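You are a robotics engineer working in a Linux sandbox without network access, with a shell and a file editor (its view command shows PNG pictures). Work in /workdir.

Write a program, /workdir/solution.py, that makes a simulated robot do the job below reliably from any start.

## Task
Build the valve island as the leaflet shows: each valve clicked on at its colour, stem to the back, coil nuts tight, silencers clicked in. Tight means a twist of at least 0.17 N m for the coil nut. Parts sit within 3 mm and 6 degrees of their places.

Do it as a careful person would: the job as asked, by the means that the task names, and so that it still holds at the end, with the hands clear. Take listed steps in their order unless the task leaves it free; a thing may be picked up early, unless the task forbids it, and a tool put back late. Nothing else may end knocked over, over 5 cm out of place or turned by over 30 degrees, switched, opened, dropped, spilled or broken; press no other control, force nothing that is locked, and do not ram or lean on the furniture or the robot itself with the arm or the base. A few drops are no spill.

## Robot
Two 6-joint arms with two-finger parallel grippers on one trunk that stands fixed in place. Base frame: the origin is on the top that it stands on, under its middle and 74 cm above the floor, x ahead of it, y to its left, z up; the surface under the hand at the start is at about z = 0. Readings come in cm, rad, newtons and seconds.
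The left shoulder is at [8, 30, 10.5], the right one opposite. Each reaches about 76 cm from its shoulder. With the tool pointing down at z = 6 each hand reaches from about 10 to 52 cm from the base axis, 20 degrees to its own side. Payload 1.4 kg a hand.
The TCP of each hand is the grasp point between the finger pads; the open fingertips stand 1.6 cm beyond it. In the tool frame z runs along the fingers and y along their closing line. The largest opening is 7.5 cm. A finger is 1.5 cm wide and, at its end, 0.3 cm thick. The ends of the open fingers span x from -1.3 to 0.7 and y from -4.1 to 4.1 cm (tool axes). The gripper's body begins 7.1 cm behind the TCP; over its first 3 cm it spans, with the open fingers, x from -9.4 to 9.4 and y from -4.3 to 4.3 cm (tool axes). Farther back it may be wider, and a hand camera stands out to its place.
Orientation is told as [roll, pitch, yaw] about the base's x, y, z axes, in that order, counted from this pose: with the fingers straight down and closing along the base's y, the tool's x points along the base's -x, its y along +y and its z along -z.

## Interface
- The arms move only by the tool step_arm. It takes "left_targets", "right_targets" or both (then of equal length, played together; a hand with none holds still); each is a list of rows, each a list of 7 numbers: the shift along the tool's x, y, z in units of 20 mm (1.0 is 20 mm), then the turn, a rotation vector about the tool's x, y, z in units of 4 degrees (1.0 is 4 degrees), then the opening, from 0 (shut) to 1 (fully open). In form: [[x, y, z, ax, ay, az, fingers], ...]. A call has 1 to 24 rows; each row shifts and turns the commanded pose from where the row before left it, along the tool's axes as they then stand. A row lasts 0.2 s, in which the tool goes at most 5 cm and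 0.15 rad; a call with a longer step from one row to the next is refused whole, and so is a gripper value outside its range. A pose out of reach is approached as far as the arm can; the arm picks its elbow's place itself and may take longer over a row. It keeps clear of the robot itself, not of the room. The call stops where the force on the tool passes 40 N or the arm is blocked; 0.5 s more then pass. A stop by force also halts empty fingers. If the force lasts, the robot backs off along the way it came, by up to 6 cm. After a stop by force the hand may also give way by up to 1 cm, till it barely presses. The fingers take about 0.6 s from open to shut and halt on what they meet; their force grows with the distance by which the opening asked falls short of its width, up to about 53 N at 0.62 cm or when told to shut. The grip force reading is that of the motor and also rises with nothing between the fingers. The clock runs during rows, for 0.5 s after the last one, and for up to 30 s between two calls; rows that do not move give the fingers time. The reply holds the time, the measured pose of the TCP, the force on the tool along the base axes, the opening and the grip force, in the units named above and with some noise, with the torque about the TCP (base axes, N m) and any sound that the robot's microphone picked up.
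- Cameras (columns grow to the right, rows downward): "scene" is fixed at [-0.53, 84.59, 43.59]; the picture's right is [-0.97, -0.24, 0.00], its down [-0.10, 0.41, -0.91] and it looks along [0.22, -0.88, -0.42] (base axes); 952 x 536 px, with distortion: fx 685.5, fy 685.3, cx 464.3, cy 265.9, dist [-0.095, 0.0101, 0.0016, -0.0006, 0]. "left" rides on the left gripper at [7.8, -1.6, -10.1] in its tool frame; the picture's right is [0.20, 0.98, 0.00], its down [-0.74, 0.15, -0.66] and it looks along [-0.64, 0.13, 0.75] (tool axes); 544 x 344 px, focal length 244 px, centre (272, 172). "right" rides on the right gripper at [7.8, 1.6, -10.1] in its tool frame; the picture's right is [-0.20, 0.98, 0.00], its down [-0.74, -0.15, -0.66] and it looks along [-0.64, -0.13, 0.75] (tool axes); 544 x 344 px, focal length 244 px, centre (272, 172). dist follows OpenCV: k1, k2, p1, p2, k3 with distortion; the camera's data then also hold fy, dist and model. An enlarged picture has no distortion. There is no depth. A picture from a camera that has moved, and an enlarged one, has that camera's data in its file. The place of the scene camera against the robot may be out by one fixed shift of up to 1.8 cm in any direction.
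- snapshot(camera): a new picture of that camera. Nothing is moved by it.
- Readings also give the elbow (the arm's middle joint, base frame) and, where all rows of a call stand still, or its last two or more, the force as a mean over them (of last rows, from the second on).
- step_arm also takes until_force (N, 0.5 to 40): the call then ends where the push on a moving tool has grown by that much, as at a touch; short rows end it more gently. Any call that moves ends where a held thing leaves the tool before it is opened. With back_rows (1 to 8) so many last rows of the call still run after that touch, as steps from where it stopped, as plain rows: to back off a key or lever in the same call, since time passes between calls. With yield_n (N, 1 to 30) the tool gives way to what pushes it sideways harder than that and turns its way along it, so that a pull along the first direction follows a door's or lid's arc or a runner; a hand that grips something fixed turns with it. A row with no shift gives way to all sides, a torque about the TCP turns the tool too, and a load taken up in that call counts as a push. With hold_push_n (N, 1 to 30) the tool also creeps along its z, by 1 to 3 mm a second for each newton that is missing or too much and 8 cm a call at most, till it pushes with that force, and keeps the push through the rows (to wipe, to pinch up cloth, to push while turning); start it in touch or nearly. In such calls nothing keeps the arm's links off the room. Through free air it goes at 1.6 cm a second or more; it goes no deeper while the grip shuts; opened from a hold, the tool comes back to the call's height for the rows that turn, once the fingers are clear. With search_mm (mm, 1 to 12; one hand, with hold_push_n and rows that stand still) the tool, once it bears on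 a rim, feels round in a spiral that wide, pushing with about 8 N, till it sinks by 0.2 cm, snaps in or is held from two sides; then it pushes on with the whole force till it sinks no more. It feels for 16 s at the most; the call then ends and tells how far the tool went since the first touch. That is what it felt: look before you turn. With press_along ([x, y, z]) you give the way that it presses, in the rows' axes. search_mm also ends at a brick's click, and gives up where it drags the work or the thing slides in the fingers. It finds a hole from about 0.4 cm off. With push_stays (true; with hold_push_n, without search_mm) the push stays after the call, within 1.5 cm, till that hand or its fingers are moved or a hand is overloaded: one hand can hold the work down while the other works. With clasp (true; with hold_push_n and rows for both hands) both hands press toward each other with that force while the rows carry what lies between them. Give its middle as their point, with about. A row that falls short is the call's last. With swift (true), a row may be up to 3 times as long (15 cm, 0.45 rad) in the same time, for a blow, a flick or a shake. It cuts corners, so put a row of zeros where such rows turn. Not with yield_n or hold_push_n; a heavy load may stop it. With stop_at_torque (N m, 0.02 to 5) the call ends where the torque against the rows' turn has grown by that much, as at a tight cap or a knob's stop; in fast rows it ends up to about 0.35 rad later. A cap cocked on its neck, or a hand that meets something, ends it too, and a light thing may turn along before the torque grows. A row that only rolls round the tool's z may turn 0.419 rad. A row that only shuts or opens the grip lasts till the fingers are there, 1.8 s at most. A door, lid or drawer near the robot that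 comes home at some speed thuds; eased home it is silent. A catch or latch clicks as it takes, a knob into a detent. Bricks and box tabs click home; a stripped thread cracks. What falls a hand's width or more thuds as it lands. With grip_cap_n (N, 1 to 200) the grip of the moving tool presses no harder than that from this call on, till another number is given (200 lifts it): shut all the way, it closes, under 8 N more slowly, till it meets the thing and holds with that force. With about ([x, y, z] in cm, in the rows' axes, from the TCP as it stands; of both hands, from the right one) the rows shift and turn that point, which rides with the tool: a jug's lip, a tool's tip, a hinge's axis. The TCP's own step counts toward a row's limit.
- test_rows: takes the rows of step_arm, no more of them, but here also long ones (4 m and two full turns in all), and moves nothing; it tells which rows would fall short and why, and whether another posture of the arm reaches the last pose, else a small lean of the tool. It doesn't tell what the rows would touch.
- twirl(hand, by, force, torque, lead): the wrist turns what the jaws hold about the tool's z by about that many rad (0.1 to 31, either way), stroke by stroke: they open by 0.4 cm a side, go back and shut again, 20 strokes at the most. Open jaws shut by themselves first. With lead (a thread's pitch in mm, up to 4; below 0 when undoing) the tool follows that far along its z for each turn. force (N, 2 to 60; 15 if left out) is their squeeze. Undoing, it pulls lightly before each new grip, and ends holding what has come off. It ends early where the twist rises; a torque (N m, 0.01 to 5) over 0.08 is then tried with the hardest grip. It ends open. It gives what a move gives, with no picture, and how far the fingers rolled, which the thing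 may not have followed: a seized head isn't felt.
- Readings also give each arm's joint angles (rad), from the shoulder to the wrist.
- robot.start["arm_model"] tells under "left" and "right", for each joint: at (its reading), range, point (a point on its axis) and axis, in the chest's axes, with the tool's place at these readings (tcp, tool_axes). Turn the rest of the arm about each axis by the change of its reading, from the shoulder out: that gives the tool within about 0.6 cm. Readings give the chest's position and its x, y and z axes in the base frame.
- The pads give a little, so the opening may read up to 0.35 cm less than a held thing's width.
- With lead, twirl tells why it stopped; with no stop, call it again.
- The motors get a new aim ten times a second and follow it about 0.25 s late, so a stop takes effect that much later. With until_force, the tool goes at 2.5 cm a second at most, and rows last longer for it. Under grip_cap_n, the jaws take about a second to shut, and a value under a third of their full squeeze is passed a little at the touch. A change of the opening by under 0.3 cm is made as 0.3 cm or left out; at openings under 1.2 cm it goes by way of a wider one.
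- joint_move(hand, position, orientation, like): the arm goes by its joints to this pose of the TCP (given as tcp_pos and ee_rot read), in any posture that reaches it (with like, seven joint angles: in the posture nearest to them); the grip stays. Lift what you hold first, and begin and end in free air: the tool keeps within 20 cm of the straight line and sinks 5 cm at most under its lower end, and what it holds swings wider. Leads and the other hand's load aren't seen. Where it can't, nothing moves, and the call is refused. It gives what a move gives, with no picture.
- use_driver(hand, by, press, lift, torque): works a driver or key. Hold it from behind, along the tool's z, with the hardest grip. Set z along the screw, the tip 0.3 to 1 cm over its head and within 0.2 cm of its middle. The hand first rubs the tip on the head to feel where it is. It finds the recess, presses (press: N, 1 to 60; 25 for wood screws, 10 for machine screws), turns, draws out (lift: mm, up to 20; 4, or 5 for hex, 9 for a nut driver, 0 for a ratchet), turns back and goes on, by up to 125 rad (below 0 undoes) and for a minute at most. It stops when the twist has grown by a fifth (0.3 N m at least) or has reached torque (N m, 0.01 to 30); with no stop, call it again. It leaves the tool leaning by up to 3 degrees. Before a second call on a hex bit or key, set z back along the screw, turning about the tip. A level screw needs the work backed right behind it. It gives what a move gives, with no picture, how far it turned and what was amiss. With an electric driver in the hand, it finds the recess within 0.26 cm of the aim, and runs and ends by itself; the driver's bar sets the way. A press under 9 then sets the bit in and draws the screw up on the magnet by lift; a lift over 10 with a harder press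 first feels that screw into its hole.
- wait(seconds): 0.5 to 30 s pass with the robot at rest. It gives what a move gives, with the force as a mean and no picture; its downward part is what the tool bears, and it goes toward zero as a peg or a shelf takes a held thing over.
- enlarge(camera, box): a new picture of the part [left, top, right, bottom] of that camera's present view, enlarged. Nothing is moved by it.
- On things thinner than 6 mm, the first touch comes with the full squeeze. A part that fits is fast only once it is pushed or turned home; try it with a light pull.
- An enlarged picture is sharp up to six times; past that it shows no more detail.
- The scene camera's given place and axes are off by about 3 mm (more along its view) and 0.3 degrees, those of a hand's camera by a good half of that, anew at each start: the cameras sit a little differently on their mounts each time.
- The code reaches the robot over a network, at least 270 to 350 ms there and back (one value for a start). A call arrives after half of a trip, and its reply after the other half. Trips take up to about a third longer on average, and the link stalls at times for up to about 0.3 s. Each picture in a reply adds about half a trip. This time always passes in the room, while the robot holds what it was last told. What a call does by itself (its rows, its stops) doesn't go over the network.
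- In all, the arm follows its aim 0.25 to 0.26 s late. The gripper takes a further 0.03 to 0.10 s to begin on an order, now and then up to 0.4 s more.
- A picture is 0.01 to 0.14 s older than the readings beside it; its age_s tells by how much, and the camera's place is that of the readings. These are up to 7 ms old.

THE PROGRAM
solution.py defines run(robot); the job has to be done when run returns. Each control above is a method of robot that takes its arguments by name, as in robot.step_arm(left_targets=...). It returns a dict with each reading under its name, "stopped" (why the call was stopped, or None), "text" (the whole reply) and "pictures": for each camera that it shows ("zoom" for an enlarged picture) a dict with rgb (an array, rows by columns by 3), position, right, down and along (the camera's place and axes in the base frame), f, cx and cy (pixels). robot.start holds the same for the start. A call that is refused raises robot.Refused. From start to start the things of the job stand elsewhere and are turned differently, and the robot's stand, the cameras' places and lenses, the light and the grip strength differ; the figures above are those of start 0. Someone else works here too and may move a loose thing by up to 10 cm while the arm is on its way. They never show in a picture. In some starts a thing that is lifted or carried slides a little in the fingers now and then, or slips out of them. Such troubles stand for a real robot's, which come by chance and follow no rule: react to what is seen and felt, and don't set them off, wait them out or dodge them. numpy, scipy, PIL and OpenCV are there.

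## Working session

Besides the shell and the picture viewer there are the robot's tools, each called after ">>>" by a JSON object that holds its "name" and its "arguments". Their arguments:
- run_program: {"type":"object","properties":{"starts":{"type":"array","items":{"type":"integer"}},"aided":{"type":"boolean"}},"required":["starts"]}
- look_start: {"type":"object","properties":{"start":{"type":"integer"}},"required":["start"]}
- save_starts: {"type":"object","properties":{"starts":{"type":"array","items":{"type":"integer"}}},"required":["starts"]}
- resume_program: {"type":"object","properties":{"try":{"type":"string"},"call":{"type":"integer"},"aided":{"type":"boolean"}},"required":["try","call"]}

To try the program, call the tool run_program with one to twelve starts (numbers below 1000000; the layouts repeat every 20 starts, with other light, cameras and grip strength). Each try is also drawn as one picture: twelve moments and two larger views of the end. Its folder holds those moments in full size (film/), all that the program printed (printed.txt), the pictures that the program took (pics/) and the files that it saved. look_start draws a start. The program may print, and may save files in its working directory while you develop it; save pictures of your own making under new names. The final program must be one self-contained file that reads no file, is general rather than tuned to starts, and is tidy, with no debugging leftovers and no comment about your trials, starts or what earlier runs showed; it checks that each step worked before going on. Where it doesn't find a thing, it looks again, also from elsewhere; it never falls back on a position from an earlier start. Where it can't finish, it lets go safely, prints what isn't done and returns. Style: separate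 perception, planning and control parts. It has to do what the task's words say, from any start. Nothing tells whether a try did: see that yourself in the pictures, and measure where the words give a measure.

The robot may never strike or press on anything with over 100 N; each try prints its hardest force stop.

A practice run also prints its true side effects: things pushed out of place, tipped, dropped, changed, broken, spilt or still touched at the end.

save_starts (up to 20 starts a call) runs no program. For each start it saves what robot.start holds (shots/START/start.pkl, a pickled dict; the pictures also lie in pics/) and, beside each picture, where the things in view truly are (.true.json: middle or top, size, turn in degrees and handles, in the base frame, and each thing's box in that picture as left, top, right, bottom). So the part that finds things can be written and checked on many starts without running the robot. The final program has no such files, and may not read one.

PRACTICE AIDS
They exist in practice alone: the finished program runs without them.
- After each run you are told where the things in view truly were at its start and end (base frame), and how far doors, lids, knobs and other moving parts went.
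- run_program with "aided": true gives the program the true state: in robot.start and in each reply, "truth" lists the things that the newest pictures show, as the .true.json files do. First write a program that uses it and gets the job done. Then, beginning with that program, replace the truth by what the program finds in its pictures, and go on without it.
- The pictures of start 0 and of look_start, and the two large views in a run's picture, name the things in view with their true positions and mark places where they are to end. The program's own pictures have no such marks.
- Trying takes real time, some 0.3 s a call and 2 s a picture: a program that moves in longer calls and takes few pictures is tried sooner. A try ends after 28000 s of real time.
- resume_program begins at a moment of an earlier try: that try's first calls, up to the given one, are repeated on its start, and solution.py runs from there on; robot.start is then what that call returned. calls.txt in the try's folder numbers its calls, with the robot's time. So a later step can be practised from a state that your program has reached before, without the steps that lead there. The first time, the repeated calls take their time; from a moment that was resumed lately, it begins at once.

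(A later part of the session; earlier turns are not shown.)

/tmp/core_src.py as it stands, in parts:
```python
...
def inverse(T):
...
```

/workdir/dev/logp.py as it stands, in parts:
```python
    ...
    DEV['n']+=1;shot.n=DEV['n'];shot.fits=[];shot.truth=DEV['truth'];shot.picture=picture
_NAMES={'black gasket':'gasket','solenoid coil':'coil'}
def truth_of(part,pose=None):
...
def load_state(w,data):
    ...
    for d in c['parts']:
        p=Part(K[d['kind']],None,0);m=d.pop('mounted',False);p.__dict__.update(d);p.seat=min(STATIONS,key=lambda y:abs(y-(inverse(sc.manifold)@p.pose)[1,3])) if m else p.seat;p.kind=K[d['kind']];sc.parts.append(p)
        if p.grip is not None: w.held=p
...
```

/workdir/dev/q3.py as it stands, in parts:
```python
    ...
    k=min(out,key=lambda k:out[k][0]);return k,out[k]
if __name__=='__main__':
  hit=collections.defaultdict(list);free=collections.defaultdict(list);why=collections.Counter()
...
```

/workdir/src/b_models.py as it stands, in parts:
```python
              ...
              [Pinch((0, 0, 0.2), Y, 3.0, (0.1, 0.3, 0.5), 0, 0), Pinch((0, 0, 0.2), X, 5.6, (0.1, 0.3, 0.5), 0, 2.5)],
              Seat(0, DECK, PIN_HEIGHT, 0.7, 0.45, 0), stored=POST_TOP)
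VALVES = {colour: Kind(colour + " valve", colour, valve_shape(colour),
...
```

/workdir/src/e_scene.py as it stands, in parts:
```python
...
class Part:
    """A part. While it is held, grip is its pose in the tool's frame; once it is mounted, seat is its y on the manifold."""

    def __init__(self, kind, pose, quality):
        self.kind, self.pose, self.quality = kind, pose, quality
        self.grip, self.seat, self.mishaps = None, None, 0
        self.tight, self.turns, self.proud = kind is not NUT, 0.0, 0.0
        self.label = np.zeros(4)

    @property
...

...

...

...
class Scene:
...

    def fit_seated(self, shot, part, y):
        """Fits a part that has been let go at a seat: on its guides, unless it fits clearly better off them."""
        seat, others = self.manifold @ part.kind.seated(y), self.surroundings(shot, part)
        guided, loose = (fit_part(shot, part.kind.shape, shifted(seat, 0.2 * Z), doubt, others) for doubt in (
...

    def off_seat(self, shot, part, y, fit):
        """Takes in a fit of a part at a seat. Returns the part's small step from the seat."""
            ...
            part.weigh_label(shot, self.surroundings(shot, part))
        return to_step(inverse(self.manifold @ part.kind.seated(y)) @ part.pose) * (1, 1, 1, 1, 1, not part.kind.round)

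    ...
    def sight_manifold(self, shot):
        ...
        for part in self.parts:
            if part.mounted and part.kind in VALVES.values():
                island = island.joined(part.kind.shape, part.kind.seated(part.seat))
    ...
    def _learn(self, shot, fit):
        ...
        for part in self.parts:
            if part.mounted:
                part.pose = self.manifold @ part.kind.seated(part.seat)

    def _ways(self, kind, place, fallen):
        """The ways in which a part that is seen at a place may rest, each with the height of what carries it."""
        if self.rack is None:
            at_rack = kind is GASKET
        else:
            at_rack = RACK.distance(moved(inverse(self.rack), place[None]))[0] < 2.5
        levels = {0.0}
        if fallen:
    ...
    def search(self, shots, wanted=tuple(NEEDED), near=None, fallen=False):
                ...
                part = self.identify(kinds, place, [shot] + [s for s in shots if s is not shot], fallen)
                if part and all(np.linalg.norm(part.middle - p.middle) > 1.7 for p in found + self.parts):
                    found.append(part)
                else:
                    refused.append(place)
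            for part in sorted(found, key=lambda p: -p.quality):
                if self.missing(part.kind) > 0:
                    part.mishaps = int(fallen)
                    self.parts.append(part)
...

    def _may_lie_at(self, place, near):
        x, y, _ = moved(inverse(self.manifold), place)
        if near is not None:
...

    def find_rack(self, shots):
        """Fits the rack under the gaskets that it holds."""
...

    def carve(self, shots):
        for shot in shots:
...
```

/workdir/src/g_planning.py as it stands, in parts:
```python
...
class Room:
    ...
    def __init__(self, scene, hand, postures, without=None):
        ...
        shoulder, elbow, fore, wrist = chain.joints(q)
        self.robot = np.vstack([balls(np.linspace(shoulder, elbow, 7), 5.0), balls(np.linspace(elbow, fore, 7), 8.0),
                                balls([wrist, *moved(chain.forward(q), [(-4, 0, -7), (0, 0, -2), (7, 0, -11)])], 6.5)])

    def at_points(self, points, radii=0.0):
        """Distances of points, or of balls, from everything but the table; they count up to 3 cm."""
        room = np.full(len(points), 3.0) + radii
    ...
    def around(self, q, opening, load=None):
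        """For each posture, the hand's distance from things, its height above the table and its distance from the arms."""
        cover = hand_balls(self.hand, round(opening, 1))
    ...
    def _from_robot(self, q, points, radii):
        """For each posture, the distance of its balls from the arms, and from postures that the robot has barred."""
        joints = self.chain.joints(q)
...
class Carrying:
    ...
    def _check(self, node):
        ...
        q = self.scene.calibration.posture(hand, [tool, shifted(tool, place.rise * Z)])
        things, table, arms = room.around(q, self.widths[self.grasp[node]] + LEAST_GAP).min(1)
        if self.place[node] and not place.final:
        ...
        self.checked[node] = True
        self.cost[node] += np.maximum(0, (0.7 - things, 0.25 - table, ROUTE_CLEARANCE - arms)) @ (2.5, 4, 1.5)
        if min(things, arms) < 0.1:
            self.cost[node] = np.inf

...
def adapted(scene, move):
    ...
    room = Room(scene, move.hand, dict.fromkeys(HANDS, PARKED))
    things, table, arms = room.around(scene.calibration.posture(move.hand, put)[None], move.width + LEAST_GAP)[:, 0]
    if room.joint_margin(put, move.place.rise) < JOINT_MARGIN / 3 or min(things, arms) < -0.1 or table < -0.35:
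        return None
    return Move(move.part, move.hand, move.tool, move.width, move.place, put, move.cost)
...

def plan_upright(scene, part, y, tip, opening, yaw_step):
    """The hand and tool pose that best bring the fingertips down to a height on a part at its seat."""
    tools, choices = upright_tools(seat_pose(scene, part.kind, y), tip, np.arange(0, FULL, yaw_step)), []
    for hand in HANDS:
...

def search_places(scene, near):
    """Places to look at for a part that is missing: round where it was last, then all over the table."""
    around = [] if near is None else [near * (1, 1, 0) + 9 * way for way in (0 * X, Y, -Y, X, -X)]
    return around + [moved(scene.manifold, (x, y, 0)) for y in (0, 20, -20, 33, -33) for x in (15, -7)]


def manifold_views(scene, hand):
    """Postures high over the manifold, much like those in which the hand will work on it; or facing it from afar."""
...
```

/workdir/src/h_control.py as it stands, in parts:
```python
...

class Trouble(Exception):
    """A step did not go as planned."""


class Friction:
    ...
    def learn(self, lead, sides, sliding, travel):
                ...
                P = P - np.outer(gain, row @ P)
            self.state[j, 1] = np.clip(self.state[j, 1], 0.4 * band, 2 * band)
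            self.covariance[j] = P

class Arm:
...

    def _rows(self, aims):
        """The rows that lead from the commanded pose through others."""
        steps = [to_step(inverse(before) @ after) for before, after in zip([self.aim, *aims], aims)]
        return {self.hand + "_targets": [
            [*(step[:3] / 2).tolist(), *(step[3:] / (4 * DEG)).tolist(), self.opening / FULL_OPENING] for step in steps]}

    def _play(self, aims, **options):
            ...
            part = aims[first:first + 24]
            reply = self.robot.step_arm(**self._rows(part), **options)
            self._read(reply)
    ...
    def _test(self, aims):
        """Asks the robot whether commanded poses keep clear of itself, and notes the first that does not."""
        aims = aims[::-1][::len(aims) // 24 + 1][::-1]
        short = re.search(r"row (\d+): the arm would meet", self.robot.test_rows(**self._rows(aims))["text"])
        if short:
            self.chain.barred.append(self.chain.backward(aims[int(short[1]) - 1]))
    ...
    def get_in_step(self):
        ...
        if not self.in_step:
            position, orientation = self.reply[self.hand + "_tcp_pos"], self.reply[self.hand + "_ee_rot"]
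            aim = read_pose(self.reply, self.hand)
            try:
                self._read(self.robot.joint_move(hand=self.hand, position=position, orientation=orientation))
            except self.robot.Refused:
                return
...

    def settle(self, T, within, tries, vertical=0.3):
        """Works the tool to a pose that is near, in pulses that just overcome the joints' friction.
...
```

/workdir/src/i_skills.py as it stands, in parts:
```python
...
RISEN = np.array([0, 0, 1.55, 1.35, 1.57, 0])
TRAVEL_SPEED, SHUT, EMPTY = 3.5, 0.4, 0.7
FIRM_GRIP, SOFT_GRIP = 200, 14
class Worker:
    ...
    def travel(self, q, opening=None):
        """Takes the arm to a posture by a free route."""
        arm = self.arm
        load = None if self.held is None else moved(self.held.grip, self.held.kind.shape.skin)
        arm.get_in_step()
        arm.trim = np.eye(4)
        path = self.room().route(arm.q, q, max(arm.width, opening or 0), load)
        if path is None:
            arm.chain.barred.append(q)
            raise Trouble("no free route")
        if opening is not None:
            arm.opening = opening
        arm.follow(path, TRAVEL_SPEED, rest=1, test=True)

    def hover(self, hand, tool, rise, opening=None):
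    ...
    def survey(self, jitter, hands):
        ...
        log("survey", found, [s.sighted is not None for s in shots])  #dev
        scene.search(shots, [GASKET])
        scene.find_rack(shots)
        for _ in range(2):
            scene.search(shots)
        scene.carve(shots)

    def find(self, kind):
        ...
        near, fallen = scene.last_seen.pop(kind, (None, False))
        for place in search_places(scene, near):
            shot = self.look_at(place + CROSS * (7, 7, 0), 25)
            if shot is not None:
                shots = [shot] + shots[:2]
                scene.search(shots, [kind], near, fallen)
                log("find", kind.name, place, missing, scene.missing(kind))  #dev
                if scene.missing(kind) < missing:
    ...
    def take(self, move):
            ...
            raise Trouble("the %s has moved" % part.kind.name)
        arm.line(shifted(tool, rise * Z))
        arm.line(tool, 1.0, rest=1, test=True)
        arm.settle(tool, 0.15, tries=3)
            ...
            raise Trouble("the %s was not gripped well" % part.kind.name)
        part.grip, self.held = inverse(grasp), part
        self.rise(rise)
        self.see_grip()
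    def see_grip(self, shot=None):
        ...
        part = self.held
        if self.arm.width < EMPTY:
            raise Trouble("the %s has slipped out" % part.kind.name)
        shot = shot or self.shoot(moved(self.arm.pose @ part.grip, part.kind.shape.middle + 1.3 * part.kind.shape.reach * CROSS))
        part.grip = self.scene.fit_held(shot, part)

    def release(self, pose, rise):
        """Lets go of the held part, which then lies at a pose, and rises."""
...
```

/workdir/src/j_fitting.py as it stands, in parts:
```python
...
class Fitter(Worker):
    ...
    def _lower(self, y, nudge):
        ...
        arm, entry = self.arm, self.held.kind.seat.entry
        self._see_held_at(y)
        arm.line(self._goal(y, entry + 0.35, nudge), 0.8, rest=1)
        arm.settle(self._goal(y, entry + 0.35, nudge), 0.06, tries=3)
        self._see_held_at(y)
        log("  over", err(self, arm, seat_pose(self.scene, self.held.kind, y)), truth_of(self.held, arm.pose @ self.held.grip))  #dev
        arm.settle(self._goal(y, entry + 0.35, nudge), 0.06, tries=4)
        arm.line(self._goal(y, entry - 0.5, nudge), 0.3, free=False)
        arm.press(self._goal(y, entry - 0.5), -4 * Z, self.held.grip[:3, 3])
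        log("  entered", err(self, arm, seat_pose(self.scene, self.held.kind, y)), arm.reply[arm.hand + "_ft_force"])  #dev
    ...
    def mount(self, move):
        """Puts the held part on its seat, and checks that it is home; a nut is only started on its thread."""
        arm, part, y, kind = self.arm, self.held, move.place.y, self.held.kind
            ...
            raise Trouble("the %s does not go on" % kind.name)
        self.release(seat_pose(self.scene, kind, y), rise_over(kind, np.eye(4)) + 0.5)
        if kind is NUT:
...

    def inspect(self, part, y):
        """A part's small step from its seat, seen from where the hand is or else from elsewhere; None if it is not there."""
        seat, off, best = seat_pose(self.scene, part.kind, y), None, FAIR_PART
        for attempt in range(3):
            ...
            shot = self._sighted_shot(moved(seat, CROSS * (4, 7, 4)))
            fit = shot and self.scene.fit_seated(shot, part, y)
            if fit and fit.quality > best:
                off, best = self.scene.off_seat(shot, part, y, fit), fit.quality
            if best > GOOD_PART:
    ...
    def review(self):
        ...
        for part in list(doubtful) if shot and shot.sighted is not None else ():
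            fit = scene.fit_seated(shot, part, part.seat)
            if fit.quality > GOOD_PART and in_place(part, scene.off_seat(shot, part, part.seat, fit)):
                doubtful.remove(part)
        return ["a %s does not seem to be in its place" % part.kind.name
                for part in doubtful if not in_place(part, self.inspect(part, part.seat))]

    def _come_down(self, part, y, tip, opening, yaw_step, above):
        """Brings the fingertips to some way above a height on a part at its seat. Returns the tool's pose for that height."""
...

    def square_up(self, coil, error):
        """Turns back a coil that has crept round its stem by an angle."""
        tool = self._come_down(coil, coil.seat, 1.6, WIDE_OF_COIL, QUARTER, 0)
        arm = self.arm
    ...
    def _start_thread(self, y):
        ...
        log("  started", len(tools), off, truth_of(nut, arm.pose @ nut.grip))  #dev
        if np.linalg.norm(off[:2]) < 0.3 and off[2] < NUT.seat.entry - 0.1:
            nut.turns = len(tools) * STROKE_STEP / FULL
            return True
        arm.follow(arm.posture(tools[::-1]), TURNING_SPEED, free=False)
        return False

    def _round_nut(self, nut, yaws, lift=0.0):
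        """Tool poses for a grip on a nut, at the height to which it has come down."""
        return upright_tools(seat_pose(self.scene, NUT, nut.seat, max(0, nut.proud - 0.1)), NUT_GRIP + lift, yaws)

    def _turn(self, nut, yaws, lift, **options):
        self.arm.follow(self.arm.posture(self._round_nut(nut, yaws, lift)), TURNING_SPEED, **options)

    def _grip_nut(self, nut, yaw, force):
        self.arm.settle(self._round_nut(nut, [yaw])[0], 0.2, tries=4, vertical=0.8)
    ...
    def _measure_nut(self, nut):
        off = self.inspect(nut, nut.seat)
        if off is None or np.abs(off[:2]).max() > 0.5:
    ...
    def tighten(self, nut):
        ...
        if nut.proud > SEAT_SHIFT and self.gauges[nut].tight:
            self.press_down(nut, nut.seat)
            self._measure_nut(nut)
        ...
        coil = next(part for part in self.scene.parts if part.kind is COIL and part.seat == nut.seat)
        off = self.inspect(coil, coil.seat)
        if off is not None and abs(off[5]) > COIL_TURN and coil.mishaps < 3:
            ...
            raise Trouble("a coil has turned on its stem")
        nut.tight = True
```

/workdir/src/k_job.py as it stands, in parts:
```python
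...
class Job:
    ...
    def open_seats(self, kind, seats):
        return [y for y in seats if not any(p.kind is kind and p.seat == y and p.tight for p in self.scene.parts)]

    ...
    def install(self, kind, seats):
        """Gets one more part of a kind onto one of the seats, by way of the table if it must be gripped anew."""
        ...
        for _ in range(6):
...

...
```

```bash
cd /workdir/dev; cat ../runs/039_start21/pics/005_left.json; echo; cat > rp.py <<'E'
# replay of a run's survey from its saved pictures
from st import *
import re as _re
def truth(start):
    t=open('/workdir/layouts.txt').read().split('--- start ')[1+start%20].split('\n')[1:];o=[]
    for l in t:
        m=_re.match(r'\s+(.*?) (\[.*?\]) (\[.*?\]) (\S+) (\S+)',l)
        if m: o.append(({'black gasket':'gasket','solenoid coil':'coil'}.get(m[1],m[1]),np.array(eval(m[2])),float(m[4]),float(m[5])))
    return o
def pic(p):
    d=json.load(open(p[:-4]+'.json'));d['rgb']=cv2.imread(p)[:,:,::-1].copy();return d
def replay(run):
    w=state(run,'survey');sc=w.scene;n=DEV['n'];sc.parts=[];sc.rack=None;sc.clutter=Clutter()
    P=[p for p in sorted(glob.glob('/workdir/runs/%s/pics/*.png'%run)) if '/000_' not in p][:n];shots=[];bal={}
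    for p in P:
        h='left' if 'left' in p else 'right';s=Shot(pic(p),h,0.4,w.calibration,bal.get(h));bal[h]=s.view.balance;shots.append(s)
    for s in shots: sc.sight_manifold(s)
    return w,shots
def report(w,start):
    T=truth(start);o=[]
    for p in w.scene.parts:
        c=moved(p.pose,p.kind.shape.middle);t=min((t for t in T if t[0]==p.kind.name),key=lambda t:np.linalg.norm(t[1]-c));e=np.linalg.norm(t[1]-c)
        if e>.7 or p.quality<.66: o.append('%s %s q%.2f err %.1f'%(p.kind.name,c.round(1),p.quality,e))
    return 'rack' if w.scene.rack is not None else 'NORACK',[(k.name,w.scene.missing(k)) for k in NEEDED if w.scene.missing(k)],o
if __name__=='__main__':
    for run in sys.argv[1:]:
        t=time.time();w,shots=replay(run);w.scene.take_stock(shots);print(run,*report(w,int(run.split('start')[1])),'%ds'%(time.time()-t),flush=True)
E
cat > h3.py <<'E'
from rp import *
for run in ('039_start21','039_start11'):
    w,shots=replay(run);sc=w.scene
    _id=Scene.identify
    def spy(self,kinds,place,shots,fallen):
        p=_id(self,kinds,place,shots,fallen)
        if p is not None and p.kind is GASKET or place[0]>39: print('  seed',place.round(1),shots[0].hand,None if p is None else (p.kind.name,p.middle.round(1),round(p.quality,2)))
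        return p
    Scene.identify=spy
    sc.search(shots,[GASKET]);Scene.identify=_id
    print(run,[(p.kind.name,p.middle.round(1),round(p.quality,2)) for p in sc.parts]);print([t for t in truth(int(run[-2:])) if t[0]=='gasket'])
    ims=[]
    for s in shots:
        g=[t[1] for t in truth(int(run[-2:])) if t[0]=='gasket'];px=s.pixels(np.array(g))
        if s.view.inside(px).any():
            im=draw(s.view,[],flip=False)
            for p in px: cv2.circle(im,tuple(int(v) for v in p),3,(0,0,255),-1)
            ims.append(im[::-1,::-1].copy())
    sheet(ims[:6],3,'/workdir/v/%s.png'%run[-2:])
E
python h3.py
```

```text
{"position": [30.51, 31.9, 37.26], "right": [0.8613, -0.4946, 0.1169], "down": [-0.4974, -0.8675, -0.0063], "along": [0.1045, -0.0526, -0.9931], "f": 244.5, "cx": 272.0, "cy": 172.0, "age_s": 0.027}
  seed [25.9  4.7  1.5] right ('gasket', array([22.1,  5. ,  1.6]), np.float64(0.75))
  seed [39.9  8.   1.5] left None
  seed [43.3 28.5  1.5] left ('gasket', array([43. , 28.4,  1.6]), np.float64(0.69))
  seed [39.9  7.1  1.5] left None
  seed [40.   3.4  1.5] right None
  seed [41.8 23.   1.5] left ('gasket', array([43. , 22.8,  1.6]), np.float64(0.73))
  seed [39.5  6.7  1.5] right None
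  seed [39.8  7.6  1.5] left None
  seed [43.8 16.9  1.5] left ('gasket', array([43.1, 16.8,  1.6]), np.float64(0.72))
  seed [ 43.4 -12.3   1.5] right None
  seed [40.   3.2  1.5] right None
  seed [ 48.7 -12.2   1.5] right None
  seed [ 49.1 -16.2   1.5] right None
  seed [ 39.8 -18.2   1.5] right None
  seed [ 42.8 -16.8   1.5] right None
  seed [ 53.2 -13.8   1.5] right None
  seed [ 40.8 -12.5   1.5] left None
  seed [ 41.3 -12.8   1.5] right None
  seed [ 42.1 -12.    1.5] left None
  seed [43.4 11.1  1.5] right None
  seed [48.6 -9.1  1.5] right None
  seed [47.5  4.3  1.5] right None
039_start21 [('coil', array([10. , 13.4,  1.4]), np.float64(0.94)), ('coil', array([23.7, -1.6,  1.4]), np.float64(0.94)), ('coil', array([20.9,  3.3,  1.4]), np.float64(0.91)), ('gasket', array([43. , 22.8,  1.6]), np.float64(0.73)), ('gasket', array([43.1, 16.8,  1.6]), np.float64(0.72)), ('gasket', array([43. , 28.4,  1.6]), np.float64(0.69))]
[('gasket', array([43.2, 16.8,  1.6]), -90.0, 0.0), ('gasket', array([43.2, 22.8,  1.6]), -90.0, 0.0), ('gasket', array([43.3, 28.5,  1.6]), -88.0, 0.0)]
  seed [ 40.1 -36.1   1.5] right None
  seed [38.2  3.   1.5] right ('gasket', array([38.1,  2.9,  1.6]), np.float64(0.76))
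  seed [ 39.8 -34.1   1.5] right None
  seed [ 45.6 -32.9   1.5] right None
  seed [37.4  9.   1.5] left ('gasket', array([38.1,  8.8,  1.6]), np.float64(0.76))
  seed [40.  -4.6  1.5] right ('gasket', array([38.1, -3.2,  1.6]), np.float64(0.75))
  seed [ 47.6 -28.8   1.5] right None
  seed [41.  -7.   1.5] right None
  seed [43.1 -9.4  1.5] right None
  seed [ 42.4 -35.6   1.5] right None
  seed [ 43.1 -10.5   1.5] right None
  seed [23.3 -7.9  1.5] right ('gasket', array([ 22.6, -10.1,   1.6]), np.float64(0.71))
  seed [23.1  8.6  1.5] left ('gasket', array([22.8,  9.3,  1.6]), np.float64(0.61))
  seed [ 45.7 -30.9   1.5] left None
039_start11 [('coil', array([  5.6, -14.1,   1.4]), np.float64(0.94)), ('coil', array([ 36.5, -24.1,   1.4]), np.float64(0.91)), ('coil', array([ 23.9, -21.1,   1.4]), np.float64(0.9)), ('gasket', array([38.1,  8.8,  1.6]), np.float64(0.76)), ('gasket', array([38.1,  2.9,  1.6]), np.float64(0.76)), ('gasket', array([38.1, -3.2,  1.6]), np.float64(0.75))]
[('gasket', array([38.2, -3.2,  1.6]), -90.0, 0.0), ('gasket', array([38.2,  2.8,  1.6]), -90.0, 0.0), ('gasket', array([38.2,  8.8,  1.6]), -90.0, 0.0)]
```

```bash
cd /workdir/dev; cat > h4.py <<'E'
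from st import *
B=[];D=[]
for f in sorted(glob.glob('/workdir/runs/03[79]*/state_p*.pkl')):
    c=pickle.load(open(f,'rb'))
    for h in HANDS: s=c['arms'][h]['fr']['state'];B.append(s[:,0]/Friction.BANDS);D.append(s[:,1]/Friction.BANDS)
print(np.percentile(B,[0,1,10,50,90,99,100],axis=0));print(np.percentile(D,[0,1,10,50,90,99,100],axis=0))
w=state('039_start21','survey');print([c.base for c in w.calibration.chains.values()])
E
python h4.py; grep -n -B12 -A14 "started" ../runs/039_start25/log.txt | tail -50 | cut -c1-190
```

```text
[[-6.938 -2.891 -4.367 -2.36  -1.591 -1.929]
 [-4.046 -2.06  -2.715 -0.911 -1.423 -1.553]
 [-1.54  -0.777 -0.731 -0.449 -0.836 -0.529]
 [-0.17  -0.058 -0.211  0.035 -0.172  0.004]
 [ 0.7    0.473  0.464  0.499  0.367  0.491]
 [ 3.234  1.17   1.89   1.978  1.183  1.362]
 [ 5.226  2.208  3.833  3.091  1.932  1.808]]
[[0.4   0.4   0.4   0.4   0.4   0.4  ]
 [0.4   0.554 0.4   0.4   0.4   0.4  ]
 [0.556 0.736 0.491 0.412 0.404 0.505]
 [1.067 1.031 0.75  0.551 0.805 0.798]
 [1.621 1.39  0.985 0.806 1.1   1.132]
 [2.    1.598 1.309 1.466 1.89  1.723]
 [2.    1.946 1.647 2.    2.    1.945]]
[array([ 5.98, 30.  ,  0.  ]), array([  5.98, -30.  ,   0.  ])]
111-[785 c386 p76]   over [-0.07 -0.04  3.9  -0.28 -0.1   0.62] TRUTH [25.1, -7.2, 11.3] yaw -89.0 tilt 1 err [ 0.12 -0.26  0.  ]
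112-[793 c390 p76]   entered [ 0.06 -0.1   2.71 -0.88 -0.08 -0.06] [-1.0, 0.4, 1.2]
113-[804 c396 p77]   off seat coil q 0.65 0.65 share 0.91 [ 0.04 -0.01 -0.01  0.29 -0.16  0.13] TRUTH [25.2, -7.2, 7.4] yaw -90.0 tilt 0 err [ 0.12 -0.25 -0.01]
114-[804 c396 p77] STATE p9
115-[821 c402 p78] take coil nut left shift [-0.17  0.51  0.01] tilt 0 open 4.4 q 0.86 TRUTH [37.6, 24.3, 0.7] yaw -37.0 tilt 0 err [-0.37  0.39 -0.05] -> 5.8
116-[827 c406 p78]   at grasp [-0.03  0.12  0.07] width 2.24 2.4 54.9
117-[829 c408 p79]   grip q 0.91 share 0.96 [-0.17  0.03  0.3  -0.06  1.02 -0.  ]
118-[834 c411 p80]   grip q 0.89 share 0.96 [-0.01 -0.    0.   -0.09  0.43  0.  ]
119-[840 c415 p81]   grip q 0.90 share 0.96 [-0.01  0.    0.02 -0.1   0.04  0.  ]
120-[840 c415 p81]   over [-0.02 -0.02  1.11  0.29  0.19  0.  ] TRUTH [25.3, -1.5, 10.5] yaw -7.0 tilt 1 err [ 0.01 -0.16  0.06]
121-[845 c417 p81]   entered [-0.04  0.15  0.6   0.04 -0.   -0.  ] [-1.0, 1.4, 7.2]
122-[857 c422 p82]   grip q 0.92 share 0.92 [-0.21 -0.05  0.06  0.83 -1.4  -0.01]
123:[857 c422 p82]   started 62 [0.31 0.09 0.67] TRUTH [25.2, -1.5, 10.0] yaw 171.0 tilt 0 err [ 0.43 -0.02  0.12]
124-[870 c427 p83]   grip q 0.90 share 0.92 [-0.05  0.01  0.    0.04  0.65 -0.  ]
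125-[877 c432 p84]   grip q 0.92 share 0.91 [ 0.01 -0.01 -0.01  0.02  0.11  0.  ]
126-[877 c432 p84]   over [-0.11 -0.04  0.81  0.41  0.34  0.  ] TRUTH [25.2, -1.5, 10.1] yaw -18.0 tilt 1 err [ 0.07 -0.2   0.16]
127-[888 c438 p84]   entered [-0.03 -0.05  0.65 -0.54 -0.01 -0.  ] [-1.2, 1.4, 0.9]
128-[899 c443 p85]   grip q 0.92 share 0.90 [-0.03 -0.01  0.    0.15 -0.02 -0.  ]
129:[899 c443 p85]   started 61 [0.3  0.11 0.68] TRUTH [25.2, -1.4, 10.0] yaw 171.0 tilt 0 err [ 0.44 -0.07  0.13]
130-[911 c448 p86]   grip q 0.90 share 0.90 [ 0.01 -0.    0.07  0.09 -0.35 -0.  ]
131-[919 c453 p87]   grip q 0.92 share 0.89 [ 0.   -0.    0.01  0.42  0.41 -0.  ]
132-[919 c453 p87]   over [-0.06 -0.03  0.82  0.58  0.88  0.  ] TRUTH [25.3, -1.5, 10.1] yaw -20.0 tilt 1 err [ 0.04 -0.13  0.17]
133-[930 c459 p87]   entered [ 0.16 -0.06  0.78 -0.44 -0.24 -0.  ] [0.7, -1.4, -2.1]
134-[938 c462 p87]    TEXT heard: pop
135-[941 c465 p89]   grip q 0.87 share 0.89 [-0.12 -0.02  0.09  0.01  2.51  0.02]
136:[941 c465 p89]   started 61 [0.01 0.38 3.14] TRUTH [24.9, -1.1, 12.6] yaw 168.0 tilt 4 err [ 0.44 -0.04 -0.02]
137-[953 c470 p90]   grip q 0.76 share 0.86 [ 0.01  0.02 -0.05 -0.    0.78 -0.  ]
138-[963 c476 p92]   grip q 0.90 share 0.89 [-0.04  0.    0.05  0.04  0.66 -0.  ]
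139-[963 c476 p92]   over [ 0.25 -0.12  2.17 -0.9  -0.08 -0.  ] TRUTH [25.5, -1.4, 11.7] yaw -21.0 tilt 2 err [ 0.16 -0.11 -0.08]
140-[975 c482 p92]   entered [-1.19  0.85  0.72  1.4   2.3  -0.  ] [-3.1, -1.5, 7.2]
141-[985 c488 p94]   grip q 0.90 share 0.89 [-0.06 -0.03 -0.06 -0.6   2.75  0.08]
142:[985 c488 p94]   started 60 [-0.12  0.59  1.2 ] TRUTH [24.7, -0.9, 10.7] yaw 168.0 tilt 4 err [ 0.53 -0.04 -0.05]
143-[997 c494 p96]   grip q 0.88 share 0.90 [ 0.03  0.   -0.02 -0.35 -1.15  0.04]
144-[1004 c499 p98]   grip q 0.93 share 0.90 [ 0.   -0.    0.02 -0.35 -0.44  0.04]
145-[1004 c499 p98]   over [ 0.15  0.22  1.29  0.29 -0.27  0.  ] TRUTH [25.2, -1.1, 10.8] yaw -23.0 tilt 3 err [ 0.21 -0.17 -0.06]
146-[1016 c505 p98]   entered [-0.47  0.92  0.88  1.31  0.77  0.  ] [-2.1, 1.2, 6.0]
147-[1020 c509 p100]   grip q 0.85 share 0.90 [ 0.1   0.01 -0.01 -0.14 -5.21  0.03]
148-[1025 c513 p102]   grip q 0.92 share 0.89 [ 0.07 -0.01  0.02  0.15 -2.84  0.01]
149-[1025 c513 p102]   over [-0.08 -0.18  1.25 -1.41 -2.71 -0.  ] TRUTH [25.2, -1.5, 10.8] yaw -25.0 tilt 6 err [ 0.13 -0.22 -0.1 ]
150-[1037 c519 p102]   entered [-0.33  0.22  0.99 -0.23  0.77  0.  ] [-0.4, -0.6, 8.0]
151-[1041 c521 p102] TROUBLE the coil nut does not go on
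152-[1044 c526 p104]   grip q 0.85 share 0.90 [ 0.04 -0.    0.02 -0.23 -3.5   0.01]
153-[1051 c531 p106]   grip q 0.91 share 0.90 [ 0.05 -0.   -0.   -0.12 -1.84 -0.01]
154-[1051 c531 p106]   over [ 0.11  0.04  1.24 -0.95 -1.97 -0.  ] TRUTH [25.2, -1.3, 10.8] yaw -22.0 tilt 5 err [ 0.21 -0.13 -0.11]
155-[1060 c535 p106]   entered [-0.74  0.34  0.83  0.75  2.04 -0.  ] [-0.7, -0.5, 8.5]
156-[1063 c539 p108]   grip q 0.90 share 0.91 [  0.44  -0.02  -0.12   0.67 -14.39   0.15]
```

```bash
cd /workdir/dev; python - <<'E'
from sub import *
# A: survey and search
sub('e_scene.py','''                if part and all(np.linalg.norm(part.middle - p.middle) > 1.7 for p in found + self.parts):
                    found.append(part)
                else:
                    refused.append(place)
            for part in sorted(found, key=lambda p: -p.quality):
                if self.missing(part.kind) > 0:
''','''                if part and self._has_room(part):
                    found.append(part)
                else:
                    refused.append(place)
            for part in sorted(found, key=lambda p: -p.quality):
                if self.missing(part.kind) > 0 and self._has_room(part):
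''')
sub('e_scene.py','''    def _may_lie_at(self, place, near):
''','''    def _has_room(self, part):
        """Whether the core of a part that was found lies outside all known things."""
        body = part.kind.body
        core = moved(part.pose, body + np.vstack([share * (part.kind.shape.solids[0].corners - body) for share in (0, 0.5)]))
        return all(shape.distance(moved(inverse(pose), core)).min() > -0.05 for shape, pose in self.bodies())

    def _may_lie_at(self, place, near):
''')
span('e_scene.py','    def find_rack(self, shots):','    def carve(self, shots):','''    def _find_rack(self, shots):
        """Fits the rack under the gaskets that it holds, and drops those that it turns out not to hold."""
        sights, raised = [], [p for p in self.loose(GASKET) if p.pose[2, 3] > 1]
        for gasket, post in itertools.product(raised, POSTS):
            pose = frame(gasket.pose[:3, 3] * (1, 1, 0), self.manifold[:3, :3]) @ frame(-Y * post)
            for shot in sorted(shots, key=lambda s: -s.sees(moved(pose, RACK.skin[::10])).mean())[:2]:
                fit = fit_model(shot.view, shot.camera, RACK, pose, resting_doubt(pose, 0.3, 2 * DEG), self.surroundings(shot))
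                sights.append((fit.quality * math.sqrt(fit.count), fit.quality, fit.pose))
        _, quality, pose = max(sights, key=lambda sight: sight[0], default=(0, 0, None))
        if quality > 0.45:
            self.rack = pose
            self.parts = [p for p in self.parts if p not in raised or self._off_rack(p.middle) < 0.7]

    def _off_rack(self, place):
        return RACK.distance(moved(inverse(self.rack), place[None]))[0]

    def take_stock(self, shots):
        """Finds the rack and the parts in shots of the whole table, and notes what else stands on it."""
        self.search(shots, [GASKET])
        self._find_rack(shots)
        for _ in range(2):
            self.search(shots)
        self.carve(shots)

''')
sub('e_scene.py','''        if self.rack is None:
            at_rack = kind is GASKET
        else:
            at_rack = RACK.distance(moved(inverse(self.rack), place[None]))[0] < 2.5
''','''        at_rack = kind is GASKET if self.rack is None else self._off_rack(place) < 2.5
''')
sub('i_skills.py','''        scene.search(shots, [GASKET])
        scene.find_rack(shots)
        for _ in range(2):
            scene.search(shots)
        scene.carve(shots)
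''','''        scene.take_stock(shots)
''')
sub('i_skills.py','''        for place in search_places(scene, near):
            shot = self.look_at(place + CROSS * (7, 7, 0), 25)
            if shot is not None:
                shots = [shot] + shots[:2]
                scene.search(shots, [kind], near, fallen)
''','''        for place, centre in search_places(scene, near):
            shot = self.look_at(place + CROSS * (7, 7, 0), 25)
            if shot is not None:
                shots = [shot] + shots[:2]
                scene.search(shots, [kind], centre, fallen)
''')
span('g_planning.py','def search_places(','def manifold_views','''def search_places(scene, near):
    """Places to look at for a missing part: round where it was last, then all over the table; with the search's centre."""
    around = [] if near is None else [(near * (1, 1, 0) + 9 * way, near) for way in (0 * X, Y, -Y, X, -X)]
    return around + [(moved(scene.manifold, (x, y, 0)), None) for y in (0, 20, -20, 33, -33) for x in (15, -7)]


''')
# seat / firm
sub('e_scene.py','''    """A part. While it is held, grip is its pose in the tool's frame; once it is mounted, seat is its y on the manifold."""
''','''    """A part. While it is held, grip is its pose in the tool's frame and width is the fingers' opening.

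    Once it is mounted, seat is its y on the manifold; it is home when it has clicked, and firm when that is checked.
    """
''')
sub('e_scene.py','''        self.grip, self.seat, self.mishaps = None, None, 0
        self.tight, self.turns, self.proud = kind is not NUT, 0.0, 0.0
        self.label = np.zeros(4)
''','''        self.grip, self.width, self.mishaps = None, None, 0
        self.seat, self.home, self.firm = None, False, False
        self.turns, self.proud, self.label = 0.0, 0.0, np.zeros(4)
''')
sub('e_scene.py','''            if part.mounted and part.kind in VALVES.values():''','''            if part.firm and part.kind in VALVES.values():''')
sub('e_scene.py','''            if part.mounted:
                part.pose = self.manifold''','''            if part.firm:
                part.pose = self.manifold''')
sub('e_scene.py','''    def fit_seated(self, shot, part, y):''','''    def fit_slid(self, shot, part):
        """The pose in the tool's frame of a part that has slid down in the fingers and hangs by some other piece."""
        others = self.surroundings(shot, part)
        fit = max((fit_leaning(shot, part.kind, shifted(shot.tool @ part.grip, -drop * Z), others) for drop in range(4)),
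                  key=lambda fit: fit.quality)
        show(shot, fit, part.kind.name)  #dev
        log("  slid", "q %.2f" % fit.quality, truth_of(part, fit.pose))  #dev
        return inverse(shot.tool) @ (fit.pose if fit.quality > FAIR_PART else shifted(shot.tool @ part.grip, -1.5 * Z))

    def fit_seated(self, shot, part, y):''')
# C: the robot's own body
sub('g_planning.py','''        self.robot = np.vstack([balls(np.linspace(shoulder, elbow, 7), 5.0), balls(np.linspace(elbow, fore, 7), 8.0),
                                balls([wrist, *moved(chain.forward(q), [(-4, 0, -7), (0, 0, -2), (7, 0, -11)])], 6.5)])
''','''        self.robot = np.vstack([balls(np.linspace(shoulder, elbow, 7), 5.0), balls(np.linspace(elbow, fore, 7), 8.0),
                                balls([wrist, *moved(chain.forward(q), [(-4, 0, -7), (0, 0, -2), (7, 0, -11)])], 6.5),
                                balls(np.linspace(0 * Z, (-8.4, 0, 30), 9), 5.9),
                                *(balls(c.base + np.linspace((0, -8, 3.5), (0, 8, 3.5), 5), 4.8) for c in (chain, self.chain))])
''')
sub('g_planning.py','''its height above the table and its distance from the arms."""''','''its height above the table and its distance from the robot."""''')
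sub('g_planning.py','''the distance of its balls from the arms, and from postures that the robot has barred."""''','''the distance of its balls from the robot, and from postures that the robot has barred."""''')
sub('g_planning.py','''        things, table, arms = room.around(q, self.widths[self.grasp[node]] + LEAST_GAP).min(1)''','''        things, table, robot = room.around(q, self.widths[self.grasp[node]] + LEAST_GAP).min(1)''')
sub('g_planning.py','''        self.cost[node] += np.maximum(0, (0.7 - things, 0.25 - table, ROUTE_CLEARANCE - arms)) @ (2.5, 4, 1.5)
        if min(things, arms) < 0.1:
''','''        self.cost[node] += np.maximum(0, (0.7 - things, 0.25 - table, 2.5 - robot)) @ (2.5, 4, 1.2)
        if things < 0.1 or robot < -0.7:
''')
sub('g_planning.py','''    things, table, arms = room.around(scene.calibration.posture(move.hand, put)[None], move.width + LEAST_GAP)[:, 0]
    if room.joint_margin(put, move.place.rise) < JOINT_MARGIN / 3 or min(things, arms) < -0.1 or table < -0.35:
''','''    clearances = room.around(scene.calibration.posture(move.hand, put)[None], move.width + LEAST_GAP)[:, 0]
    if room.joint_margin(put, move.place.rise) < JOINT_MARGIN / 3 or (clearances < (-0.1, -0.35, -0.9)).any():
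''')
sub('b_models.py','Seat(0, DECK, PIN_HEIGHT, 0.7, 0.45, 0)','Seat(0, DECK, PIN_HEIGHT, 0.9, 0.45, 0)')
# control
sub('h_control.py','''            self.state[j, 1] = np.clip(self.state[j, 1], 0.4 * band, 2 * band)
''','''            self.state[j] = np.clip(self.state[j], (-3 * band, 0.4 * band), (3 * band, 2 * band))
''')
sub('h_control.py','''    def _rows(self, aims):
        """The rows that lead from the commanded pose through others."""
        steps = [to_step(inverse(before) @ after) for before, after in zip([self.aim, *aims], aims)]
        return {self.hand + "_targets": [
            [*(step[:3] / 2).tolist(), *(step[3:] / (4 * DEG)).tolist(), self.opening / FULL_OPENING] for step in steps]}
''','''    def _rows(self, aims, opening):
        """The rows that lead from the commanded pose through others."""
        steps = [to_step(inverse(before) @ after) for before, after in zip([self.aim, *aims], aims)]
        return {self.hand + "_targets": [
            [*(step[:3] / 2).tolist(), *(step[3:] / (4 * DEG)).tolist(), opening / FULL_OPENING] for step in steps]}
''')
sub('h_control.py','self.robot.step_arm(**self._rows(part), **options)','self.robot.step_arm(**self._rows(part, self.opening), **options)')
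sub('h_control.py','''        """Asks the robot whether commanded poses keep clear of itself, and notes the first that does not."""
        aims = aims[::-1][::len(aims) // 24 + 1][::-1]
        short = re.search(r"row (\\d+): the arm would meet", self.robot.test_rows(**self._rows(aims))["text"])
''','''        """Asks the robot whether commanded poses keep clear of itself, also once a grip is opened; notes any that does not."""
        aims = aims[::-1][::len(aims) // 24 + 1][::-1]
        rows = self._rows(aims, self.opening or min(FULL_OPENING, self.width + LET_GO))
        short = re.search(r"row (\\d+): the arm would meet", self.robot.test_rows(**rows)["text"])
''')
sub('h_control.py','''            position, orientation = self.reply[self.hand + "_tcp_pos"], self.reply[self.hand + "_ee_rot"]
            aim = read_pose(self.reply, self.hand)
            try:
                self._read(self.robot.joint_move(hand=self.hand, position=position, orientation=orientation))
''','''            position, orientation, like = (self.reply[self.hand + name] for name in ("_tcp_pos", "_ee_rot", "_joint angles"))
            aim = read_pose(self.reply, self.hand)
            try:
                self._read(self.robot.joint_move(hand=self.hand, position=position, orientation=orientation, like=like))
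''')
sub('h_control.py','''    def settle(self, T''','''    def hop(self, shift):
        """Goes a short way in a single row, which can lead out of a posture that the robot does not allow."""
        aims = [shifted(self.aim, shift)] * 2
        self._test(aims)
        self._play(aims)

    def settle(self, T''')
sub('h_control.py','''

class Trouble(Exception):''','''
LET_GO = 1.5


class Trouble(Exception):''')
# B: travel, release, recover
sub('i_skills.py','''        """Takes the arm to a posture by a free route."""
        arm = self.arm
        load = None if self.held is None else moved(self.held.grip, self.held.kind.shape.skin)
        arm.get_in_step()
        arm.trim = np.eye(4)
        path = self.room().route(arm.q, q, max(arm.width, opening or 0), load)
        if path is None:
            arm.chain.barred.append(q)
            raise Trouble("no free route")
        if opening is not None:
            arm.opening = opening
        arm.follow(path, TRAVEL_SPEED, rest=1, test=True)
''','''        """Takes the arm to a posture by a free route. The fingers change their opening on the way if they are clear."""
        arm, room = self.arm, self.room()
        load = None if self.held is None else moved(self.held.grip, self.held.kind.shape.skin)
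        arm.get_in_step()
        arm.trim = np.eye(4)
        path = room.route(arm.q, q, max(arm.width, opening or 0), load)
        if path is None:
            arm.chain.barred.append(q)
            raise Trouble("no free route")
        if opening is not None and room.around(arm.q[None], opening)[0, 0] > 0.6:
            arm.opening = opening
        arm.follow(path, TRAVEL_SPEED, rest=1, test=True)
        if opening not in (None, arm.opening):
            arm.fingers(opening)
''')
sub('i_skills.py','''        arm.line(shifted(tool, rise * Z))
''','''        arm.line(shifted(tool, rise * Z), test=True)
''')
sub('i_skills.py','''        part.grip, self.held = inverse(grasp), part
''','''        part.grip, part.width, self.held = inverse(grasp), arm.width, part
''')
sub('i_skills.py','''        if self.arm.width < EMPTY:
            raise Trouble("the %s has slipped out" % part.kind.name)
''','''        if abs(self.arm.width - part.width) > SLIPPED:
            raise Trouble("the %s has slipped" % part.kind.name)
''')
span('i_skills.py','    def release(self, pose, rise):',None,'''    def release(self, pose, rise, seat=None):
        """Lets go of the held part, which then lies at a pose or on a seat, and rises."""
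        arm, part = self.arm, self.held
        arm.relax()
        arm.fingers(min(self._opening(part, arm.pose, arm.width), arm.width + LET_GO))
        part.pose, part.seat, part.grip, self.held = pose, seat, None, None
        self.rise(rise)

    def set_down(self, move):
        self.hover(move.hand, move.put, move.place.rise)
        self.see_grip()
        tool = nearest_tool(self.held.kind, move.place.pose, self.held.grip, move.put)
        self.arm.line(shifted(tool, -0.15 * Z), 0.8, rest=1, free=False, test=True)
        self.release(move.place.pose, move.place.rise)

    def lay_down(self):
        """Gets rid of the held part without dropping it."""
        move = plan_lay_down(self.scene, self.held, self.arm.hand, self.arm.pose, self.random)
        if move is None:
            raise Trouble("there is no room to lay the %s down" % self.held.kind.name)
        self.set_down(move)
        self.scene.forget(move.part, move.part.middle, True)

    def recover(self):
        """After trouble: notes a part that has slipped, frees empty fingers and gets into free air."""
        arm, part = self.arm, self.held
        if part is not None:
            arm.fingers(0)
            if arm.width < EMPTY:
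                self.held = None
                self.scene.forget(part, moved(arm.pose @ part.grip, part.kind.body), True)
        elif arm.opening < SHUT:
            arm.fingers(arm.width + 1.2)
        if self.room().clearance(arm.q, arm.width)[0] < 0.8:
            self._back_off()
        arm.get_in_step()
        if self.held is not None and abs(arm.width - part.width) > SLIPPED:
            part.grip, part.width = self.scene.fit_slid(self.shoot(), part), arm.width
            self.lay_down()
        elif self.held is not None:
            self.see_grip()

    def _back_off(self):
        """Rises into free air; in one hop, and also to a side, if the robot itself is in the way."""
        arm, room = self.arm, self.room()
        least = min(0, room.joint_margin(arm.pose, 0))
        if room.joint_margin(arm.pose, 3.5) >= least:
            with contextlib.suppress(Trouble):
                arm.line(shifted(arm.pose, 3.5 * Z), 1.0, rest=1, free=False, test=True)
                return
        for shift in 3.5 * Z + 2.5 * np.array([0 * X, X, -X, Y, -Y]):
            if room.joint_margin(shifted(arm.pose, shift), 0) >= least:
                with contextlib.suppress(Trouble):
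                    arm.hop(shift)
                    return
''')
sub('i_skills.py','TRAVEL_SPEED, SHUT, EMPTY = 3.5, 0.4, 0.7','TRAVEL_SPEED, SHUT, EMPTY, SLIPPED = 3.5, 0.4, 0.6, 0.45')
# fitting
sub('j_fitting.py','''        self._see_held_at(y)
        arm.line(self._goal(y, entry + 0.35, nudge), 0.8, rest=1)
''','''        self._see_held_at(y)
        if self._height(y) < entry:
            self.rise(entry + 0.6 - self._height(y))
        arm.line(self._goal(y, entry + 0.35, nudge), 0.8, rest=1)
''')
sub('j_fitting.py','''        arm.line(self._goal(y, entry - 0.5, nudge), 0.3, free=False)
''','''        if np.linalg.norm((self._goal(y, entry, nudge) - arm.pose)[:2, 3]) > 0.4:
            raise Trouble("the %s cannot be lined up" % self.held.kind.name)
        arm.line(self._goal(y, entry - 0.5, nudge), 0.3, free=False)
''')
sub('j_fitting.py','''"""Puts the held part on its seat, and checks that it is home; a nut is only started on its thread."""''','''"""Puts the held part on its seat and lets go; a nut is only started on its thread."""''')
span('j_fitting.py','        self.release(seat_pose(self.scene, kind, y), rise_over','    def inspect(','''        part.home = arm.clicked or not kind.seat.push
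        self.release(seat_pose(self.scene, kind, y), rise_over(kind, np.eye(4)) + 0.5, y)

    def secure(self, part):
        """Looks whether a part sits on its seat, presses it down if it is not home, and notes how it is left."""
        for presses_left in (2, 1, 0):
            off = self.inspect(part)
            if off is None:
                self.scene.forget(part, part.middle, True)
                raise Trouble("the %s is not on its seat" % part.kind.name)
            if part.home and np.abs(off[:2]).max() < 0.4 and off[2] < SEAT_SHIFT and np.abs(off[3:]).max() < SEAT_TURN:
                part.firm, part.pose = True, seat_pose(self.scene, part.kind, part.seat)
                return
            if not presses_left or np.abs(off[:2]).max() > 0.4 or abs(off[5]) > SEAT_TURN:
                break
            self.press_down(part)
        part.seat, part.mishaps = None, part.mishaps + 1
        raise Trouble("the %s does not sit well" % part.kind.name)

''')
sub('j_fitting.py','''    def inspect(self, part, y):''','''    def inspect(self, part):''')
sub('j_fitting.py','''        seat, off, best = seat_pose(self.scene, part.kind, y), None, FAIR_PART''','''        seat, off, best = seat_pose(self.scene, part.kind, part.seat), None, FAIR_PART''')
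sub('j_fitting.py','self.scene.fit_seated(shot, part, y)','self.scene.fit_seated(shot, part)')
sub('j_fitting.py','self.scene.off_seat(shot, part, y, fit)','self.scene.off_seat(shot, part, fit)')
sub('j_fitting.py','scene.fit_seated(shot, part, part.seat)','scene.fit_seated(shot, part)')
sub('j_fitting.py','scene.off_seat(shot, part, part.seat, fit)','scene.off_seat(shot, part, fit)')
sub('j_fitting.py','self.inspect(part, part.seat)','self.inspect(part)')
sub('j_fitting.py','self.inspect(nut, nut.seat)','self.inspect(nut)')
sub('j_fitting.py','self.inspect(coil, coil.seat)','self.inspect(coil)')
sub('e_scene.py','def fit_seated(self, shot, part, y):','def fit_seated(self, shot, part):')
sub('e_scene.py','seat, others = self.manifold @ part.kind.seated(y), self','seat, others = self.manifold @ part.kind.seated(part.seat), self')
sub('e_scene.py','def off_seat(self, shot, part, y, fit):','def off_seat(self, shot, part, fit):')
sub('e_scene.py','inverse(self.manifold @ part.kind.seated(y)) @ part.pose','inverse(self.manifold @ part.kind.seated(part.seat)) @ part.pose')
span('j_fitting.py','    def _come_down(','    def square_up','''    def _come_down(self, part, tip, opening, yaw_step, above):
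        """Brings the fingertips to some way above a height on a part at its seat. Returns the tool's pose for that height."""
        hand, tool = plan_upright(self.scene, part, tip, opening, yaw_step)
        if hand is None:
            raise Trouble("the %s cannot be reached on its seat" % part.kind.name)
        seat = seat_pose(self.scene, part.kind, part.seat)
        self.hover(hand, tool, rise_over(part.kind, np.eye(4)), opening)
        self.see_island(seat)
        tool = seat_pose(self.scene, part.kind, part.seat) @ inverse(seat) @ tool
        self.arm.line(shifted(tool, above * Z), 1.0, rest=1)
        self.arm.settle(shifted(tool, above * Z), 0.1, tries=3)
        return tool

    def press_down(self, part):
        """Presses on the top of a part with the fingertips."""
        kind = part.kind
        top, proud = kind.shape.solids[0].corners[:, 2].max(), part.pose[2, 3] - kind.seat.z
        tool = self._come_down(part, top, *((SHUT, 30 * DEG) if kind.round else (STRADDLE, HALF)), proud + 0.5)
        arm = self.arm
        arm.line(tool, 0.3, free=False)
        if kind.seat.push:
            arm.clicked = False
            self._click(tool, FINGER_TIP * Z, kind.seat.push)
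        else:
            arm.press(tool, -5 * Z, FINGER_TIP * Z)
        part.home = True
        arm.relax()
        self.rise(rise_over(kind, np.eye(4)))

''')
sub('j_fitting.py','self._come_down(coil, coil.seat, 1.6,','self._come_down(coil, 1.6,')
sub('j_fitting.py','self.press_down(nut, nut.seat)','self.press_down(nut)')
sub('g_planning.py','def plan_upright(scene, part, y, tip, opening, yaw_step):','def plan_upright(scene, part, tip, opening, yaw_step):')
sub('g_planning.py','upright_tools(seat_pose(scene, part.kind, y), tip,','upright_tools(seat_pose(scene, part.kind, part.seat), tip,')
span('j_fitting.py','        if np.linalg.norm(off[:2]) < 0.3 and off[2]','    def _round_nut','''        nut.turns = len(tools) * STROKE_STEP / FULL
        if np.linalg.norm(off[:2]) < 0.6 and off[2] < NUT.seat.entry - 0.1 or self._holds_against_pull():
            return True
        arm.follow(arm.posture(frame(Z) @ tools[::-1]), TURNING_SPEED, free=False)
        return False

    def _holds_against_pull(self):
        """Tries the held part with a light pull."""
        height = self.arm.pose[2, 3]
        self.rise(1.2)
        return self.arm.pose[2, 3] < height + 0.45

''')
sub('j_fitting.py','        nut.tight = True','        nut.firm = True')
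sub('k_job.py','p.seat == y and p.tight','p.seat == y and p.firm')
span('k_job.py','        fitter, parts = self.fitter','    def build','''        fitter = self.fitter
        for _ in range(7):
            started = [p for p in self.scene.parts if p.kind is kind and p.mounted and not p.firm]
            if started:
                return (fitter.tighten if kind is NUT else fitter.secure)(started[0])
            move = self.next_move(kind, [seat_of(self.scene, kind, y) for y in seats])
            (fitter.mount if move.place.final else fitter.set_down)(move)
        raise Trouble("the %s cannot be brought to its seat" % kind.name)

''')
E
grep -n "tight\b" ../src/*.py | grep -v gauge; sed -i 's/p.__dict__.update(d);p.seat=min/p.__dict__.update(d);p.firm=d.get("firm",d.get("tight") and d.get("seat") is not None);p.seat=min/' logp.py; ./build.sh dev/logp.py; (python rp.py 039_start21 039_start11 039_start1 039_start5 039_start6 039_start13 > /tmp/a.txt &  python rp.py 039_start14 039_start22 039_start23 039_start24 039_start25 039_start27 > /tmp/b.txt; wait); cat /tmp/a.txt /tmp/b.txt
```

```text
../src/j_fitting.py:16:    """Tells from the wrist's torque, less what it reads while the nut runs free, whether the nut seats and is tight."""
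../src/j_fitting.py:36:    def tight(self):
../src/j_fitting.py:330:            raise Trouble("a coil nut is not tight")
039_start21 rack [] ['coil [10.  13.4  1.4] q0.94 err 14.4'] 26s
039_start11 rack [] ['coil [ 23.9 -21.1   1.4] q0.90 err 13.1'] 22s
039_start1 rack [] ['coil [10.1 13.3  1.4] q0.94 err 14.3'] 23s
039_start5 rack [] [] 20s
039_start6 rack [] ['gasket [48.   2.9  1.6] q0.64 err 0.2'] 21s
039_start13 rack [] [] 25s
039_start14 rack [] [] 29s
039_start22 rack [] [] 29s
039_start23 rack [] ['gasket [42.9  2.   1.6] q0.73 err 5.9', 'coil nut [17.7 24.3  0.6] q0.86 err 6.1'] 24s
039_start24 rack [] [] 21s
039_start25 rack [] [] 20s
039_start27 rack [] [] 21s
```

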